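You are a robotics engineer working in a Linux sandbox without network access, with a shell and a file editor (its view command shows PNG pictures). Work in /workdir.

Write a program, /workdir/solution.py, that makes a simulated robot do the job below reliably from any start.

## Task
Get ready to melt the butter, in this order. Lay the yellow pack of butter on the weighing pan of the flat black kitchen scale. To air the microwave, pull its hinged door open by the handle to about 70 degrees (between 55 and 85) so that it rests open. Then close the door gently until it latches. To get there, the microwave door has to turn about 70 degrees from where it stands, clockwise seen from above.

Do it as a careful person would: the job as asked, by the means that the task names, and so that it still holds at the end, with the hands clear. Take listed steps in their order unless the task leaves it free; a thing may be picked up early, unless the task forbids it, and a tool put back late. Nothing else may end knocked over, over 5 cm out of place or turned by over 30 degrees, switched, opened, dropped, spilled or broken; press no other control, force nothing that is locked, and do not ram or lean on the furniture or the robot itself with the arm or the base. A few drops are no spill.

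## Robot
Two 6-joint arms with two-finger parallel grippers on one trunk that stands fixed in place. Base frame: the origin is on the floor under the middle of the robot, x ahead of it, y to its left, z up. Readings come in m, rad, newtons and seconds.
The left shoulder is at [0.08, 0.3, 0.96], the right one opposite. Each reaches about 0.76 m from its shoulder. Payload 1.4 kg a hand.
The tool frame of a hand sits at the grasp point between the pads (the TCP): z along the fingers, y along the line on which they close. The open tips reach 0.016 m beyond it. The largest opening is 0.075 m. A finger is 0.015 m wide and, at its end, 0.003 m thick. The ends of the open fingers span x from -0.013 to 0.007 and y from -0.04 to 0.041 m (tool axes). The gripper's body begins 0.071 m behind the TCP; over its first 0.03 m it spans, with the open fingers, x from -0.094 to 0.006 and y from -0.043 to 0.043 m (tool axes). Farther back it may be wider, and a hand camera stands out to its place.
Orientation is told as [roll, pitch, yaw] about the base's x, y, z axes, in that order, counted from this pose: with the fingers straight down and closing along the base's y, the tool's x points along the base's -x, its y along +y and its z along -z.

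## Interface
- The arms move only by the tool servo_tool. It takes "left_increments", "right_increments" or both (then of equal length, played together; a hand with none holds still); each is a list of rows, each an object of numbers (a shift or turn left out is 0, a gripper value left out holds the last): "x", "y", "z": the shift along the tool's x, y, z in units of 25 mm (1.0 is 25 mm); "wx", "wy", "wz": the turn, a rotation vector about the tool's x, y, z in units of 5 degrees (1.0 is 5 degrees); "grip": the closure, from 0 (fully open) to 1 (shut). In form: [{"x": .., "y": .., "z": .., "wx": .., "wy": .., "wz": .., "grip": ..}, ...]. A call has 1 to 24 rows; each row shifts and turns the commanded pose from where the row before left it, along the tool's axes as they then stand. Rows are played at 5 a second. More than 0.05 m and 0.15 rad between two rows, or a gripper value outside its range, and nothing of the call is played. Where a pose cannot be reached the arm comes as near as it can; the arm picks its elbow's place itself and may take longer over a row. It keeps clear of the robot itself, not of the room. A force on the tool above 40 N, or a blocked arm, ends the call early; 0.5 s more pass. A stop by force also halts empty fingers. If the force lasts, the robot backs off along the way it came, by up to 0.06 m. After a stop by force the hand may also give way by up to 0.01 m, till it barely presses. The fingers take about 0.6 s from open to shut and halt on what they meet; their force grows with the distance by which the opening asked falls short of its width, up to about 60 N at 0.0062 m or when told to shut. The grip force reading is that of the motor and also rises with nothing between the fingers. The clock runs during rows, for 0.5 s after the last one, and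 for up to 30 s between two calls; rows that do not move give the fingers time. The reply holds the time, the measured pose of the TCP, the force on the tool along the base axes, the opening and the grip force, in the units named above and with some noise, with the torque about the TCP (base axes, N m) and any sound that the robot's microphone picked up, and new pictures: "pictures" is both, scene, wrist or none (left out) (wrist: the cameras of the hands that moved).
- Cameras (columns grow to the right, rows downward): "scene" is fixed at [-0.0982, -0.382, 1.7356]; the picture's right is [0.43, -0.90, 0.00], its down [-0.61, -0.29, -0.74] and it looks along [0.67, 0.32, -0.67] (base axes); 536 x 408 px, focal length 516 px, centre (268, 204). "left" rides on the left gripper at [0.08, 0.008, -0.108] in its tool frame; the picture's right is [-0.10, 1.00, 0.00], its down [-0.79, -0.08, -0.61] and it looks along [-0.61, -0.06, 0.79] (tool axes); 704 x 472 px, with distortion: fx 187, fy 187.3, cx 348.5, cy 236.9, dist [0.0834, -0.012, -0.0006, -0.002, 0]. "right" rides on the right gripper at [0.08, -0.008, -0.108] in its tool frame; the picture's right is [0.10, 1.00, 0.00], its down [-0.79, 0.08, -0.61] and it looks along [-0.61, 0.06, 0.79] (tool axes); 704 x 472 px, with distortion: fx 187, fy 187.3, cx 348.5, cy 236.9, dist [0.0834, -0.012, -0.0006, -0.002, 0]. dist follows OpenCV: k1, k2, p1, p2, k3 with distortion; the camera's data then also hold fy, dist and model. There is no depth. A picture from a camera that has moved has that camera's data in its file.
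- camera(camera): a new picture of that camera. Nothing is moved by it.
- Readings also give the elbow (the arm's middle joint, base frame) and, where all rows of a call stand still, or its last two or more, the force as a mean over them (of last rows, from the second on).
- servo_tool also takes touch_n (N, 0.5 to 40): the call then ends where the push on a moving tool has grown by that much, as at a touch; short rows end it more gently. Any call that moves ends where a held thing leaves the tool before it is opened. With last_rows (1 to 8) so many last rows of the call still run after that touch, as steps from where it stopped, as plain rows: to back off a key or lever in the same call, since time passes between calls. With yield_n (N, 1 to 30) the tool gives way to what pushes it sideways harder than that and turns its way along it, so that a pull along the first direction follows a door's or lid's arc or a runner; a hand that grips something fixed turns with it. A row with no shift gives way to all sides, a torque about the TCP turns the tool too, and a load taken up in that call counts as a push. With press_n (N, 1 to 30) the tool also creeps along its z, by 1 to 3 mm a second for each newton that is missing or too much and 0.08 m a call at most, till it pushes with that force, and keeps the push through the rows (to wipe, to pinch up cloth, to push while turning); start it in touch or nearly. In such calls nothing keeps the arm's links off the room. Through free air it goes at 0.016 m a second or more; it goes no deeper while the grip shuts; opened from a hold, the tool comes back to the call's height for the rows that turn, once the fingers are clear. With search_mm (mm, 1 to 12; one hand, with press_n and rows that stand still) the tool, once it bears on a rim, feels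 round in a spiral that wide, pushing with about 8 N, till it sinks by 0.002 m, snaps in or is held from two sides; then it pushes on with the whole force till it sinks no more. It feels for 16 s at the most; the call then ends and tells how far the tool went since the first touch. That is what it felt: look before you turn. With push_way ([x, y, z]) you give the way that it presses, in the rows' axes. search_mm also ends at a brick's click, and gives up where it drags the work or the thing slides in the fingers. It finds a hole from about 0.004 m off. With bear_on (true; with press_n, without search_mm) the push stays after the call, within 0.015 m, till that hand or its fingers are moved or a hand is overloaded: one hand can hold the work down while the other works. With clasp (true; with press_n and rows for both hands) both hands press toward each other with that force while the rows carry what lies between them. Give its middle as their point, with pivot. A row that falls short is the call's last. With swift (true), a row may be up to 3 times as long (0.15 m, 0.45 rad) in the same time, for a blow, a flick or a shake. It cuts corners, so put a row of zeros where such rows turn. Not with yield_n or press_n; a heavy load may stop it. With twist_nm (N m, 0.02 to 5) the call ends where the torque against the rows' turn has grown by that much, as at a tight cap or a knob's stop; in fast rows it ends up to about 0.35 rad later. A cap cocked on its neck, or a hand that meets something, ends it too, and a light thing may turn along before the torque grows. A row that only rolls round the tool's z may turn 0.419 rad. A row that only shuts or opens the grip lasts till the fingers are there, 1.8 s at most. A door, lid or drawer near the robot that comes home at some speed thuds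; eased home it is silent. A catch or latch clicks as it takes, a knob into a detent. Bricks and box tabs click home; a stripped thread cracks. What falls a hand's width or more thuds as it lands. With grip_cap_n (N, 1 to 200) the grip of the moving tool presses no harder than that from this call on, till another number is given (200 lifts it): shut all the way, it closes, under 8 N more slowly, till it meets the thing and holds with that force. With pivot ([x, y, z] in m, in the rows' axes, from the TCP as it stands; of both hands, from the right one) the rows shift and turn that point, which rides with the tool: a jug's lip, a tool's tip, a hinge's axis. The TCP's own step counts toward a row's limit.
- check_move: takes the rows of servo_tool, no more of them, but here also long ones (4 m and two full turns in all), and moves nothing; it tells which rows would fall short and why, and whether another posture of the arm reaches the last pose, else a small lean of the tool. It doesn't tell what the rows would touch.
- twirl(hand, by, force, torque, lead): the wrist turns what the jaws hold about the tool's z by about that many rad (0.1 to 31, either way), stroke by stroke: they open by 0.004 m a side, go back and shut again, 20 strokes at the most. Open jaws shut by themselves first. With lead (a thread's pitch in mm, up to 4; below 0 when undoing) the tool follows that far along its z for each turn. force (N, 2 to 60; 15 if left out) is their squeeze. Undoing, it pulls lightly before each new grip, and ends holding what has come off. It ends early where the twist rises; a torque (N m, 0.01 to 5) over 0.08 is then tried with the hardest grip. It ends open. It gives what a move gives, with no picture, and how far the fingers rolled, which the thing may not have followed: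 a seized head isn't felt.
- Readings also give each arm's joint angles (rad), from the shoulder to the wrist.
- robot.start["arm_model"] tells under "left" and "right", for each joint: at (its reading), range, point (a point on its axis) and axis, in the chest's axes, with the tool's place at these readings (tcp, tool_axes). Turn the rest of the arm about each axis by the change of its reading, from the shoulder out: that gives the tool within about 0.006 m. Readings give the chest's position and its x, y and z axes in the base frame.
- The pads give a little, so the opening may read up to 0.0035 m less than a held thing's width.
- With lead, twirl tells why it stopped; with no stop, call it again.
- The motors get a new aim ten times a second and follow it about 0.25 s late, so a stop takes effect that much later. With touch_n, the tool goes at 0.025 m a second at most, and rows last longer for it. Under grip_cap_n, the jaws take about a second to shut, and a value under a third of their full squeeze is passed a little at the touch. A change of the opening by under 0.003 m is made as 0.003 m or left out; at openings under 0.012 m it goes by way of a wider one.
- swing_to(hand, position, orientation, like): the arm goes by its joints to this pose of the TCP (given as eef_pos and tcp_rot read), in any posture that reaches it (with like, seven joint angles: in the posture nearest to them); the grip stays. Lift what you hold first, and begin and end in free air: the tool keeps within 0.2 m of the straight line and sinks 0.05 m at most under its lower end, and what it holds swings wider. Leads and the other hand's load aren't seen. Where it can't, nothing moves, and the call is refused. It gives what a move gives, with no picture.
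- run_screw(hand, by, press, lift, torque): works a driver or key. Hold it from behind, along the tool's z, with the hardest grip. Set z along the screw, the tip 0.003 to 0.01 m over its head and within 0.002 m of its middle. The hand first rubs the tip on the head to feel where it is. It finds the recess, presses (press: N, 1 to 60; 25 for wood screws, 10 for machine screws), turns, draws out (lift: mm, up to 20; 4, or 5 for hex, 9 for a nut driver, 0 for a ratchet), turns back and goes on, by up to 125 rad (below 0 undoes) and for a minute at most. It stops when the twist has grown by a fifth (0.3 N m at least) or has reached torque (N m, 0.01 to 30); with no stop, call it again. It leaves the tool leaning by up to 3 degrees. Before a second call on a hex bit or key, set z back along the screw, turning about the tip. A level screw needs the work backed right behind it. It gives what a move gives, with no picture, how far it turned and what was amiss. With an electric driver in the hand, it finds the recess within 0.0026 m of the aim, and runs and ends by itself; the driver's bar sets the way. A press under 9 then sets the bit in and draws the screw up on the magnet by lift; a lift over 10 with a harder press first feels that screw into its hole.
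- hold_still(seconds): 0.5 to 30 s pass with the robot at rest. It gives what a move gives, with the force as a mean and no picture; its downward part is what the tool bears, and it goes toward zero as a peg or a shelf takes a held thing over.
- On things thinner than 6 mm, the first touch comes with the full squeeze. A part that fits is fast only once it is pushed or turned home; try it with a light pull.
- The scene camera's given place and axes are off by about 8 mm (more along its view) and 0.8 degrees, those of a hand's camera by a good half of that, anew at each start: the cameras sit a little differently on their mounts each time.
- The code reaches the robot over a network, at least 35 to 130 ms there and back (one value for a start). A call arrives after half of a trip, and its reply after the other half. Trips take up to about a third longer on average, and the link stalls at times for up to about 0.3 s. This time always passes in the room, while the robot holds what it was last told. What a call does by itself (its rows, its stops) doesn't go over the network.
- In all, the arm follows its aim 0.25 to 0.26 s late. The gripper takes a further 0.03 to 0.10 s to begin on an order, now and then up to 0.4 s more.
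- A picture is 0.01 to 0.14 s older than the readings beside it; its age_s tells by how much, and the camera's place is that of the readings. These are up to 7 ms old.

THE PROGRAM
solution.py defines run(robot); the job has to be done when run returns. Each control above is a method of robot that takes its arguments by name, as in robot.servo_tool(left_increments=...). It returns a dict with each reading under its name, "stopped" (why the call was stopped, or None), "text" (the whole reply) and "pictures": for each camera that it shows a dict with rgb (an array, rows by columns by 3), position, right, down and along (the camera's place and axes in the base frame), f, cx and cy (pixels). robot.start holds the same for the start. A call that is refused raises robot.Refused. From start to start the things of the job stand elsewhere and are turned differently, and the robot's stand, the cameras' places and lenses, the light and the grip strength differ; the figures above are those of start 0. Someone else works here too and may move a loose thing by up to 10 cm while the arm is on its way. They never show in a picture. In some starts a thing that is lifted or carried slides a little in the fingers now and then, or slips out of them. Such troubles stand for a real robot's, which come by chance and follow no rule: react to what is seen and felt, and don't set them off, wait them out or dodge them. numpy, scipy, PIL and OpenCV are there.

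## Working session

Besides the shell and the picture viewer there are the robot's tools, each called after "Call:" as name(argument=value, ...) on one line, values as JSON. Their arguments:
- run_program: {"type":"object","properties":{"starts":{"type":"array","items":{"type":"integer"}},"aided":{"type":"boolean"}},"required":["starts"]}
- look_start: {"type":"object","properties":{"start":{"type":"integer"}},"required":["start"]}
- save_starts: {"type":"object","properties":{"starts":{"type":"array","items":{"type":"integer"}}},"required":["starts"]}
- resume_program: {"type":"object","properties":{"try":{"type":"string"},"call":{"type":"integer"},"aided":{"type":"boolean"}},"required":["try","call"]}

Start 0 reads:
time: 0.0
left_eef_pos: [0.3061, 0.2998, 0.8847]
left_tcp_rot: [0.007, -0.003, -0.012]
left_force: [-0.9, 0.3, 0.2]
left_moment: [0.0, 0.01, 0.02]
left_width: 0.0751
left_grip_force: 0.0
left_joint angles: [0.007, 0.138, 0.0, 2.065, 0.935, 1.578, -0.005]
left_elbow: [0.1162, 0.3001, 1.2221]
right_eef_pos: [0.2994, -0.2443, 0.8843]
right_tcp_rot: [0.005, -0.002, 0.0]
right_force: [-0.6, -0.3, -0.2]
right_moment: [0.02, 0.01, -0.01]
right_width: 0.0751
right_grip_force: 0.0
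right_joint angles: [0.192, 0.134, 0.0, 2.072, 0.934, 1.566, 0.192]
right_elbow: [0.1138, -0.2889, 1.222]
chest position: [0.0, 0.0001, 0.96]
chest axes: [[1.0, 0.0, 0.0], [0.0, 1.0, 0.0], [0.0, 0.0, 1.0]]
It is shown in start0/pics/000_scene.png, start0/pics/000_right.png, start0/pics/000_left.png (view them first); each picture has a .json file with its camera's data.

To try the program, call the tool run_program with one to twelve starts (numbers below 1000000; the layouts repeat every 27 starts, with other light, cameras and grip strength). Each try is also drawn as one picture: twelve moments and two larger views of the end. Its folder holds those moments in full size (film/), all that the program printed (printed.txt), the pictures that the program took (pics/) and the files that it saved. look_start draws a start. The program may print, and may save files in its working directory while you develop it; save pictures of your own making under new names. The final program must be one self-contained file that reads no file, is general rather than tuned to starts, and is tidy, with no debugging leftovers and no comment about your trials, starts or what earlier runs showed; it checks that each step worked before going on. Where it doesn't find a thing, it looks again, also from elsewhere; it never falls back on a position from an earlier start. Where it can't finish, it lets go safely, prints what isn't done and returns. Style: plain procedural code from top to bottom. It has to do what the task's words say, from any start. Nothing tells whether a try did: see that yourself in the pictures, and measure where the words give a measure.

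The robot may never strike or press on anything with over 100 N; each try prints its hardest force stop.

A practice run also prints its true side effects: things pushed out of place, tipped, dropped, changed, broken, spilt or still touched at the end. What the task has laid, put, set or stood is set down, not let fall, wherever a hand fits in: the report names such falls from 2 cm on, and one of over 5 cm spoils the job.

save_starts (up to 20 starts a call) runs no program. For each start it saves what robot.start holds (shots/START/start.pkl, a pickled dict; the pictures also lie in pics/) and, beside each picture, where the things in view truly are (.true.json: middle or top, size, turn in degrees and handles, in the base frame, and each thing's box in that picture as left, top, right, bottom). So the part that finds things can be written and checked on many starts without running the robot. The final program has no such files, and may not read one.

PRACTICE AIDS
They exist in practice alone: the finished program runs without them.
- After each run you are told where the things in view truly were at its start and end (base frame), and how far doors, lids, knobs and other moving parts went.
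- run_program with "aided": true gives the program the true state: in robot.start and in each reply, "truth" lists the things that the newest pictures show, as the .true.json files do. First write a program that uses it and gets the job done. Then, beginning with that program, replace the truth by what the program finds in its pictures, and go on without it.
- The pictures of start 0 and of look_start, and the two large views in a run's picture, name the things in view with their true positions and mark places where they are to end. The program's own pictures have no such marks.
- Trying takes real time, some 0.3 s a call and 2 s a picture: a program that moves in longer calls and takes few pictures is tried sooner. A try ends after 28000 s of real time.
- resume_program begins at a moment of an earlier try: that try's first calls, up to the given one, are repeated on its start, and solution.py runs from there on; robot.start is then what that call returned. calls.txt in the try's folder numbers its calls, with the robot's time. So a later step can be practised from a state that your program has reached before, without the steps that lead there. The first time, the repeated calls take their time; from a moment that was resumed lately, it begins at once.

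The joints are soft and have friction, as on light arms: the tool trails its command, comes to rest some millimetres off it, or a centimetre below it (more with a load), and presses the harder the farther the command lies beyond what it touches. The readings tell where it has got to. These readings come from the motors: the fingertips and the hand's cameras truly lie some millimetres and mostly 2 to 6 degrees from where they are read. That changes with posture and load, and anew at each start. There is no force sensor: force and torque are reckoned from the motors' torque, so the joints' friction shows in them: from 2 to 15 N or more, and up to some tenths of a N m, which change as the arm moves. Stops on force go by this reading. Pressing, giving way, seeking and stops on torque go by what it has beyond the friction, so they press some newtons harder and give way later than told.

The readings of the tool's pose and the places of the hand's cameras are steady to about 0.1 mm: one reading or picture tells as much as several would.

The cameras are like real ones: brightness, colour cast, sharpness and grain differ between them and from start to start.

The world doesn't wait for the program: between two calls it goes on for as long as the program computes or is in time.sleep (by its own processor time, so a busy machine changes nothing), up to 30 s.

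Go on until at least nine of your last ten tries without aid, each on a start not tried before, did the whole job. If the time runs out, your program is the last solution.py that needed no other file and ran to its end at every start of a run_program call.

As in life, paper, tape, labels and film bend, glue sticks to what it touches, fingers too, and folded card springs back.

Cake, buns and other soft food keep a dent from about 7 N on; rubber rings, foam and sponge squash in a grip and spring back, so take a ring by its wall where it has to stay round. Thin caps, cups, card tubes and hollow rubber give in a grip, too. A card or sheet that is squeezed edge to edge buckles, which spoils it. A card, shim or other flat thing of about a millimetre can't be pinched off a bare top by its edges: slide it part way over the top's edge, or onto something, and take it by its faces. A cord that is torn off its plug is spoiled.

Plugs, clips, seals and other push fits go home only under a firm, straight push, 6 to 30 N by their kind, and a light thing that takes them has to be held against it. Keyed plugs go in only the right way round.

```bash
cd /workdir && ls -laR . | head -50 && cat start0/pics/*.json; nproc; free -g; python3 -c "import cv2, scipy, numpy; print(cv2.__version__, scipy.__version__, numpy.__version__)"
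```

```text
.:
total 16
drwxr-xr-x  4 agent agent 4096 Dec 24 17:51 .
drwxr-xr-x 22 root  root  4096 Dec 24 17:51 ..
drwxr-xr-x  2 agent agent 4096 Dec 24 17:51 pics
drwxr-xr-x  3 agent agent 4096 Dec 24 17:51 start0

./pics:
total 8
drwxr-xr-x 2 agent agent 4096 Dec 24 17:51 .
drwxr-xr-x 4 agent agent 4096 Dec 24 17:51 ..

./start0:
total 12
drwxr-xr-x 3 agent agent 4096 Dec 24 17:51 .
drwxr-xr-x 4 agent agent 4096 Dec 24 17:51 ..
drwxr-xr-x 2 agent agent 4096 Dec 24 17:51 pics

./start0/pics:
total 1360
drwxr-xr-x 2 agent agent   4096 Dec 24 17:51 .
drwxr-xr-x 3 agent agent   4096 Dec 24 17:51 ..
-rw-r--r-- 1 agent agent    273 Jan  1  1970 000_left.json
-rw-r--r-- 1 agent agent 508788 Jan  1  1970 000_left.png
-rw-r--r-- 1 agent agent    276 Jan  1  1970 000_right.json
-rw-r--r-- 1 agent agent 490585 Jan  1  1970 000_right.png
-rw-r--r-- 1 agent agent    199 Jan  1  1970 000_scene.json
-rw-r--r-- 1 agent agent 367064 Jan  1  1970 000_scene.png
{"position": [0.2267, 0.308, 0.9926], "right": [0.1092, 0.994, 0.0067], "down": [0.7835, -0.0902, 0.6149], "along": [0.6118, -0.062, -0.7886], "f": 187.0, "cx": 348.5, "cy": 236.9, "fy": 187.3, "dist": [0.0834, -0.012, -0.0006, -0.002, 0], "model": "radial", "age_s": 0.09}{"position": [0.2195, -0.2529, 0.9921], "right": [-0.0965, 0.9953, 0.0048], "down": [0.7859, 0.0733, 0.6139], "along": [0.6107, 0.063, -0.7893], "f": 187.0, "cx": 348.5, "cy": 236.9, "fy": 187.3, "dist": [0.0834, -0.012, -0.0006, -0.002, 0], "model": "radial", "age_s": 0.109}{"position": [-0.0982, -0.382, 1.7356], "right": [0.4264, -0.9045, 0.0], "down": [-0.6083, -0.2868, -0.7401], "along": [0.6694, 0.3156, -0.6725], "f": 515.5, "cx": 268.0, "cy": 204.0, "age_s": 0.102}2
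               total        used        free      shared  buff/cache   available
Mem:               3           0           3           0           0           3
Swap:              0           0           0
4.12.0 1.16.1 2.3.5
```

View /workdir/start0/pics/000_scene.png

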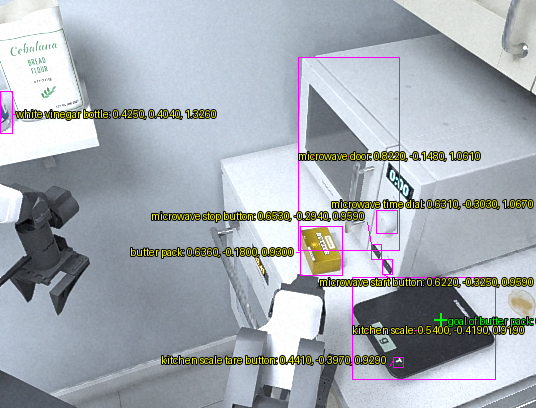

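View /workdir/start0/pics/000_right.png

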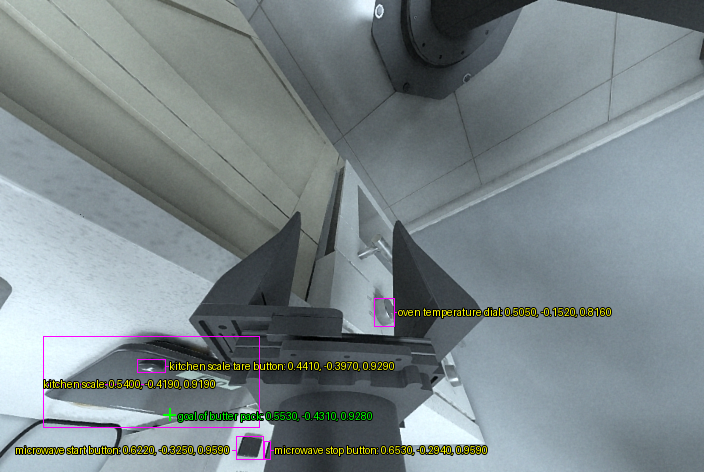

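View /workdir/start0/pics/000_left.png

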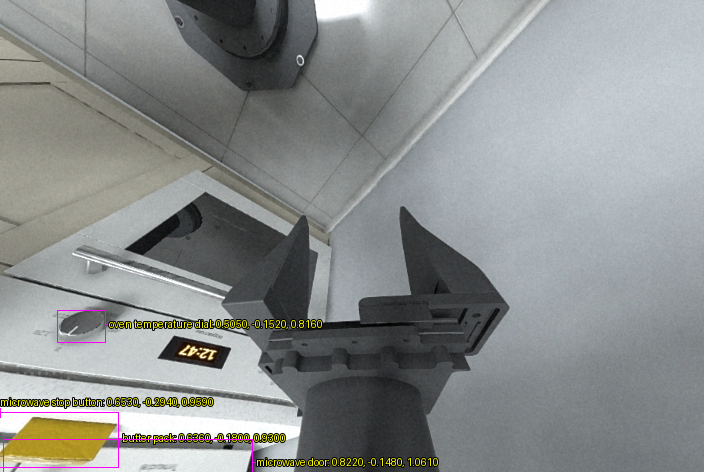

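Call:
save_starts(starts=[0,1,2,3,4,5,6,7,8,9,10,11,12,13,14,15,16,17,18,19])

```text
shots/0: start.pkl, pics/000_scene.true.json, pics/000_right.true.json, pics/000_left.true.json
shots/1: start.pkl, pics/000_scene.true.json, pics/000_right.true.json, pics/000_left.true.json
shots/2: start.pkl, pics/000_scene.true.json, pics/000_right.true.json, pics/000_left.true.json
shots/3: start.pkl, pics/000_scene.true.json, pics/000_right.true.json, pics/000_left.true.json
shots/4: start.pkl, pics/000_scene.true.json, pics/000_right.true.json, pics/000_left.true.json
shots/5: start.pkl, pics/000_scene.true.json, pics/000_right.true.json, pics/000_left.true.json
shots/6: start.pkl, pics/000_scene.true.json, pics/000_right.true.json, pics/000_left.true.json
shots/7: start.pkl, pics/000_scene.true.json, pics/000_right.true.json, pics/000_left.true.json
shots/8: start.pkl, pics/000_scene.true.json, pics/000_right.true.json, pics/000_left.true.json
shots/9: start.pkl, pics/000_scene.true.json, pics/000_right.true.json, pics/000_left.true.json
shots/10: start.pkl, pics/000_scene.true.json, pics/000_right.true.json, pics/000_left.true.json
shots/11: start.pkl, pics/000_scene.true.json, pics/000_right.true.json, pics/000_left.true.json
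shots/12: start.pkl, pics/000_scene.true.json, pics/000_right.true.json, pics/000_left.true.json
shots/13: start.pkl, pics/000_scene.true.json, pics/000_right.true.json, pics/000_left.true.json
shots/14: start.pkl, pics/000_scene.true.json, pics/000_right.true.json, pics/000_left.true.json
shots/15: start.pkl, pics/000_scene.true.json, pics/000_right.true.json, pics/000_left.true.json
shots/16: start.pkl, pics/000_scene.true.json, pics/000_right.true.json, pics/000_left.true.json
shots/17: start.pkl, pics/000_scene.true.json, pics/000_right.true.json, pics/000_left.true.json
shots/18: start.pkl, pics/000_scene.true.json, pics/000_right.true.json, pics/000_left.true.json
shots/19: start.pkl, pics/000_scene.true.json, pics/000_right.true.json, pics/000_left.true.json
```

Call:
save_starts(starts=[20,21,22,23,24,25,26,27,28,29,30,31,32,33,34,35,36,37,38,39])

```text
shots/20: start.pkl, pics/000_scene.true.json, pics/000_right.true.json, pics/000_left.true.json
shots/21: start.pkl, pics/000_scene.true.json, pics/000_right.true.json, pics/000_left.true.json
shots/22: start.pkl, pics/000_scene.true.json, pics/000_right.true.json, pics/000_left.true.json
shots/23: start.pkl, pics/000_scene.true.json, pics/000_right.true.json, pics/000_left.true.json
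shots/24: start.pkl, pics/000_scene.true.json, pics/000_right.true.json, pics/000_left.true.json
shots/25: start.pkl, pics/000_scene.true.json, pics/000_right.true.json, pics/000_left.true.json
shots/26: start.pkl, pics/000_scene.true.json, pics/000_right.true.json, pics/000_left.true.json
shots/27: start.pkl, pics/000_scene.true.json, pics/000_right.true.json, pics/000_left.true.json
shots/28: start.pkl, pics/000_scene.true.json, pics/000_right.true.json, pics/000_left.true.json
shots/29: start.pkl, pics/000_scene.true.json, pics/000_right.true.json, pics/000_left.true.json
shots/30: start.pkl, pics/000_scene.true.json, pics/000_right.true.json, pics/000_left.true.json
shots/31: start.pkl, pics/000_scene.true.json, pics/000_right.true.json, pics/000_left.true.json
shots/32: start.pkl, pics/000_scene.true.json, pics/000_right.true.json, pics/000_left.true.json
shots/33: start.pkl, pics/000_scene.true.json, pics/000_right.true.json, pics/000_left.true.json
shots/34: start.pkl, pics/000_scene.true.json, pics/000_right.true.json, pics/000_left.true.json
shots/35: start.pkl, pics/000_scene.true.json, pics/000_right.true.json, pics/000_left.true.json
shots/36: start.pkl, pics/000_scene.true.json, pics/000_right.true.json, pics/000_left.true.json
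shots/37: start.pkl, pics/000_scene.true.json, pics/000_right.true.json, pics/000_left.true.json
shots/38: start.pkl, pics/000_scene.true.json, pics/000_right.true.json, pics/000_left.true.json
shots/39: start.pkl, pics/000_scene.true.json, pics/000_right.true.json, pics/000_left.true.json
```

```bash
cd /workdir && ls -R shots/0; for f in shots/0/pics/*.true.json; do echo $f; cat $f; echo; done; python3 -c "
import pickle, pprint
s=pickle.load(open('shots/0/start.pkl','rb'))
for k,v in s.items():
    if k=='pictures':
        for c,p in v.items(): print(c,{a:(b if a!='rgb' else b.shape) for a,b in p.items()})
    else: print(k, ':', pprint.pformat(v, width=200))
"
mkdir -p tmp; python3 -c "
import pickle, numpy as np
from PIL import Image, ImageDraw
for g in range(3):
    im=Image.new('RGB',(536*3,408*3))
    for i in range(9):
        n=g*9+i
        s=pickle.load(open(f'shots/{n}/start.pkl','rb'))
        p=Image.fromarray(s['pictures']['scene']['rgb']); ImageDraw.Draw(p).text((5,5),str(n),fill=(255,0,0))
        im.paste(p,(536*(i%3),408*(i//3)))
    im.save(f'tmp/m{g}.png')
"
```

```text
shots/0:
pics
start.pkl

shots/0/pics:
000_left.json
000_left.png
000_left.true.json
000_right.json
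000_right.png
000_right.true.json
000_scene.json
000_scene.png
000_scene.true.json
shots/0/pics/000_left.true.json
{"time_s": 0.0, "things": [{"name": "butter pack", "centre": [0.636, -0.18, 0.93], "size": [0.1, 0.062, 0.04], "yaw": -143.0, "tilt": 0, "foot_top_z": [0.91, 0.95], "box": [-6, 412, 118, 467]}, {"name": "kitchen scale pan", "top": [0.553, -0.431, 0.928], "size": [0.146, 0.14], "yaw": -135.0}, {"name": "microwave door", "centre": [0.822, -0.148, 1.061], "handles": [[0.672, -0.225, 1.061]], "moves": "turns", "axis": [0.0, 0.0, -1.0], "pivot": [0.944, -0.006, 1.055], "now": 0.0, "shut_open": [0.0, 100.0], "box": [3, 439, 252, 486]}, {"name": "kitchen scale tare button", "centre": [0.441, -0.397, 0.929], "handles": [[0.441, -0.397, 0.931]], "moves": "slides", "axis": [0.0, 0.0, -1.0], "now": -0.0, "shut_open": [0.0, 0.002]}, {"name": "oven temperature dial", "centre": [0.505, -0.152, 0.816], "handles": [[0.504, -0.15, 0.816]], "moves": "turns", "axis": [0.71, -0.71, 0.0], "pivot": [0.513, -0.16, 0.816], "now": -0.0, "shut_open": [0.0, 260.0], "box": [57, 310, 105, 342]}, {"name": "kitchen scale", "centre": [0.54, -0.419, 0.919], "size": [0.17, 0.22, 0.018], "yaw": -135.0, "tilt": 0, "foot_top_z": [0.91, 0.928]}, {"name": "microwave start button", "centre": [0.622, -0.325, 0.959], "handles": [[0.62, -0.324, 0.959]], "moves": "slides", "axis": [0.71, -0.71, 0.0], "now": -0.0, "shut_open": [0.0, 0.002]}, {"name": "microwave stop button", "centre": [0.653, -0.294, 0.959], "handles": [[0.652, -0.293, 0.959]], "moves": "slides", "axis": [0.71, -0.71, 0.0], "now": -0.0, "shut_open": [0.0, 0.002], "box": [-22, 466, -3, 483]}, {"name": "microwave time dial", "centre": [0.631, -0.303, 1.067], "handles": [[0.629, -0.302, 1.067]], "moves": "turns", "axis": [0.71, -0.71, 0.0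], "pivot": [0.639, -0.311, 1.067], "now": -0.0, "shut_open": [0.0, 330.0]}, {"name": "white vinegar bottle", "centre": [0.425, 0.404, 1.326], "size": [0.066, 0.066, 0.233], "yaw": -45.0, "tilt": 0, "foot_top_z": [1.21, 1.443]}]}
shots/0/pics/000_right.true.json
{"time_s": 0.0, "things": [{"name": "butter pack", "centre": [0.636, -0.18, 0.93], "size": [0.1, 0.062, 0.04], "yaw": -143.0, "tilt": 0, "foot_top_z": [0.91, 0.95]}, {"name": "kitchen scale pan", "top": [0.553, -0.431, 0.928], "size": [0.146, 0.14], "yaw": -135.0}, {"name": "microwave door", "centre": [0.822, -0.148, 1.061], "handles": [[0.672, -0.225, 1.061]], "moves": "turns", "axis": [0.0, 0.0, -1.0], "pivot": [0.944, -0.006, 1.055], "now": 0.0, "shut_open": [0.0, 100.0]}, {"name": "kitchen scale tare button", "centre": [0.441, -0.397, 0.929], "handles": [[0.441, -0.397, 0.931]], "moves": "slides", "axis": [0.0, 0.0, -1.0], "now": -0.0, "shut_open": [0.0, 0.002], "box": [137, 359, 165, 372]}, {"name": "oven temperature dial", "centre": [0.505, -0.152, 0.816], "handles": [[0.504, -0.15, 0.816]], "moves": "turns", "axis": [0.71, -0.71, 0.0], "pivot": [0.513, -0.16, 0.816], "now": -0.0, "shut_open": [0.0, 260.0], "box": [374, 298, 394, 326]}, {"name": "kitchen scale", "centre": [0.54, -0.419, 0.919], "size": [0.17, 0.22, 0.018], "yaw": -135.0, "tilt": 0, "foot_top_z": [0.91, 0.928], "box": [43, 336, 259, 427]}, {"name": "microwave start button", "centre": [0.622, -0.325, 0.959], "handles": [[0.62, -0.324, 0.959]], "moves": "slides", "axis": [0.71, -0.71, 0.0], "now": -0.0, "shut_open": [0.0, 0.002], "box": [236, 436, 263, 459]}, {"name": "microwave stop button", "centre": [0.653, -0.294, 0.959], "handles": [[0.652, -0.293, 0.959]], "moves": "slides", "axis": [0.71, -0.71, 0.0], "now": -0.0, "shut_open": [0.0, 0.002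], "box": [264, 441, 270, 459]}, {"name": "microwave time dial", "centre": [0.631, -0.303, 1.067], "handles": [[0.629, -0.302, 1.067]], "moves": "turns", "axis": [0.71, -0.71, 0.0], "pivot": [0.639, -0.311, 1.067], "now": -0.0, "shut_open": [0.0, 330.0]}, {"name": "white vinegar bottle", "centre": [0.425, 0.404, 1.326], "size": [0.066, 0.066, 0.233], "yaw": -45.0, "tilt": 0, "foot_top_z": [1.21, 1.443]}]}
shots/0/pics/000_scene.true.json
{"time_s": 0.0, "things": [{"name": "butter pack", "centre": [0.636, -0.18, 0.93], "size": [0.1, 0.062, 0.04], "yaw": -143.0, "tilt": 0, "foot_top_z": [0.91, 0.95], "box": [300, 226, 342, 275]}, {"name": "kitchen scale pan", "top": [0.553, -0.431, 0.928], "size": [0.146, 0.14], "yaw": -135.0}, {"name": "microwave door", "centre": [0.822, -0.148, 1.061], "handles": [[0.672, -0.225, 1.061]], "moves": "turns", "axis": [0.0, 0.0, -1.0], "pivot": [0.944, -0.006, 1.055], "now": 0.0, "shut_open": [0.0, 100.0], "box": [298, 57, 399, 250]}, {"name": "kitchen scale tare button", "centre": [0.441, -0.397, 0.929], "handles": [[0.441, -0.397, 0.931]], "moves": "slides", "axis": [0.0, 0.0, -1.0], "now": -0.0, "shut_open": [0.0, 0.002], "box": [393, 357, 403, 367]}, {"name": "oven temperature dial", "centre": [0.505, -0.152, 0.816], "handles": [[0.504, -0.15, 0.816]], "moves": "turns", "axis": [0.71, -0.71, 0.0], "pivot": [0.513, -0.16, 0.816], "now": -0.0, "shut_open": [0.0, 260.0]}, {"name": "kitchen scale", "centre": [0.54, -0.419, 0.919], "size": [0.17, 0.22, 0.018], "yaw": -135.0, "tilt": 0, "foot_top_z": [0.91, 0.928], "box": [352, 277, 495, 379]}, {"name": "microwave start button", "centre": [0.622, -0.325, 0.959], "handles": [[0.62, -0.324, 0.959]], "moves": "slides", "axis": [0.71, -0.71, 0.0], "now": -0.0, "shut_open": [0.0, 0.002], "box": [382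, 259, 392, 274]}, {"name": "microwave stop button", "centre": [0.653, -0.294, 0.959], "handles": [[0.652, -0.293, 0.959]], "moves": "slides", "axis": [0.71, -0.71, 0.0], "now": -0.0, "shut_open": [0.0, 0.002], "box": [371, 244, 381, 259]}, {"name": "microwave time dial", "centre": [0.631, -0.303, 1.067], "handles": [[0.629, -0.302, 1.067]], "moves": "turns", "axis": [0.71, -0.71, 0.0], "pivot": [0.639, -0.311, 1.067], "now": -0.0, "shut_open": [0.0, 330.0], "box": [376, 210, 397, 233]}, {"name": "white vinegar bottle", "centre": [0.425, 0.404, 1.326], "size": [0.066, 0.066, 0.233], "yaw": -45.0, "tilt": 0, "foot_top_z": [1.21, 1.443], "box": [0, 91, 12, 133]}]}
stopped : None
text : ('time: 0.0\n'
 'left_eef_pos: [0.3061, 0.2998, 0.8847]\n'
 'left_tcp_rot: [0.007, -0.003, -0.012]\n'
 'left_force: [-0.9, 0.3, 0.2]\n'
 'left_moment: [0.0, 0.01, 0.02]\n'
 'left_width: 0.0751\n'
 'left_grip_force: 0.0\n'
 'left_joint angles: [0.007, 0.138, 0.0, 2.065, 0.935, 1.578, -0.005]\n'
 'left_elbow: [0.1162, 0.3001, 1.2221]\n'
 'right_eef_pos: [0.2994, -0.2443, 0.8843]\n'
 'right_tcp_rot: [0.005, -0.002, 0.0]\n'
 'right_force: [-0.6, -0.3, -0.2]\n'
 'right_moment: [0.02, 0.01, -0.01]\n'
 'right_width: 0.0751\n'
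 'right_grip_force: 0.0\n'
 'right_joint angles: [0.192, 0.134, 0.0, 2.072, 0.934, 1.566, 0.192]\n'
 'right_elbow: [0.1138, -0.2889, 1.222]\n'
 'chest position: [0.0, 0.0001, 0.96]\n'
 'chest axes: [[1.0, 0.0, 0.0], [0.0, 1.0, 0.0], [0.0, 0.0, 1.0]]')
time : 0.0
left_eef_pos : [0.3061, 0.2998, 0.8847]
left_tcp_rot : [0.007, -0.003, -0.012]
left_force : [-0.9, 0.3, 0.2]
left_moment : [0.0, 0.01, 0.02]
left_width : 0.0751
left_grip_force : 0.0
left_joint angles : [0.007, 0.138, 0.0, 2.065, 0.935, 1.578, -0.005]
left_elbow : [0.1162, 0.3001, 1.2221]
right_eef_pos : [0.2994, -0.2443, 0.8843]
right_tcp_rot : [0.005, -0.002, 0.0]
right_force : [-0.6, -0.3, -0.2]
right_moment : [0.02, 0.01, -0.01]
right_width : 0.0751
right_grip_force : 0.0
right_joint angles : [0.192, 0.134, 0.0, 2.072, 0.934, 1.566, 0.192]
right_elbow : [0.1138, -0.2889, 1.222]
chest position : [0.0, 0.0001, 0.96]
chest axes : [[1.0, 0.0, 0.0], [0.0, 1.0, 0.0], [0.0, 0.0, 1.0]]
scene {'position': array([-0.0982, -0.382 ,  1.7356]), 'right': array([ 0.4264, -0.9045,  0.    ]), 'down': array([-0.6083, -0.2868, -0.7401]), 'along': array([ 0.6694,  0.3156, -0.6725]), 'f': 515.5, 'cx': 268.0, 'cy': 204.0, 'age_s': 0.102, 'rgb': (408, 536, 3)}
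right {'position': array([ 0.2195, -0.2529,  0.9921]), 'right': array([-0.0965,  0.9953,  0.0048]), 'down': array([0.7859, 0.0733, 0.6139]), 'along': array([ 0.6107,  0.063 , -0.7893]), 'f': 187.0, 'cx': 348.5, 'cy': 236.9, 'fy': 187.3, 'dist': array([ 0.0834, -0.012 , -0.0006, -0.002 ,  0.    ]), 'model': 'radial', 'age_s': 0.109, 'rgb': (472, 704, 3)}
left {'position': array([0.2267, 0.308 , 0.9926]), 'right': array([0.1092, 0.994 , 0.0067]), 'down': array([ 0.7835, -0.0902,  0.6149]), 'along': array([ 0.6118, -0.062 , -0.7886]), 'f': 187.0, 'cx': 348.5, 'cy': 236.9, 'fy': 187.3, 'dist': array([ 0.0834, -0.012 , -0.0006, -0.002 ,  0.    ]), 'model': 'radial', 'age_s': 0.09, 'rgb': (472, 704, 3)}
arm_model : {'left': {'at': [0.00628, 0.13718, 0.0, 2.0656, 0.93497, 1.5769, -0.00559],
          'axis': [[0.0, 0.0, -1.0], [0.0064, 1.0, 0.0], [0.0, 0.0, 0.0], [0.0064, 1.0, 0.0], [0.0064, 1.0, 0.0], [1.0, -0.0064, 0.0038], [-0.0038, -0.0062, 1.0]],
          'point': [[0.06, 0.3, -0.0409], [0.08, 0.2998, 0.0], [0.08, 0.2998, 0.0], [0.1161, 0.2996, 0.2615], [0.3492, 0.2981, 0.1652], [0.389, 0.2979, 0.0913], [0.3497, 0.2984, 0.0559]],
          'range': [[-2.58309, 3.01942], [-1.53589, 2.05949], [0.0, 0.0], [0.03491, 3.05433], [-1.53589, 1.53589], [0.03491, 3.10669], [-2.05949, 2.05949]],
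          'slides': [False, False, False, False, False, False, False],
          'tcp': [0.3062, 0.2997, -0.0753],
          'tool_axes': [[-0.9999, 0.0119, -0.0038], [0.0119, 0.9999, 0.0062], [0.0038, 0.0062, -1.0]]},
 'right': {'at': [0.19181, 0.13387, 0.0, 2.07171, 0.9334, 1.56626, 0.19251],
           'axis': [[0.0, 0.0, 1.0], [-0.1906, 0.9817, 0.0], [0.0, 0.0, 0.0], [-0.1906, 0.9817, 0.0], [-0.1906, 0.9817, 0.0], [-0.9817, -0.1906, -0.0026], [0.0017, 0.0049, -1.0]],
           'point': [[0.06, -0.3, -0.0409], [0.0796, -0.2962, 0.0], [0.0796, -0.2962, 0.0], [0.1142, -0.2894, 0.2616], [0.3428, -0.2451, 0.1647], [0.3818, -0.2375, 0.0908], [0.3431, -0.2449, 0.0554]],
           'range': [[-2.58309, 3.01942], [-1.53589, 2.05949], [0.0, 0.0], [0.03491, 3.05433], [-1.53589, 1.53589], [0.03491, 3.10669], [-2.05949, 2.05949]],
           'slides': [False, False, False, False, False, False, False],
           'tcp': [0.2993, -0.2442, -0.0757],
           'tool_axes': [[-1.0, 0.0008, -0.0017], [0.0008, 1.0, 0.0049], [0.0017, 0.0049, -1.0]]}}
```

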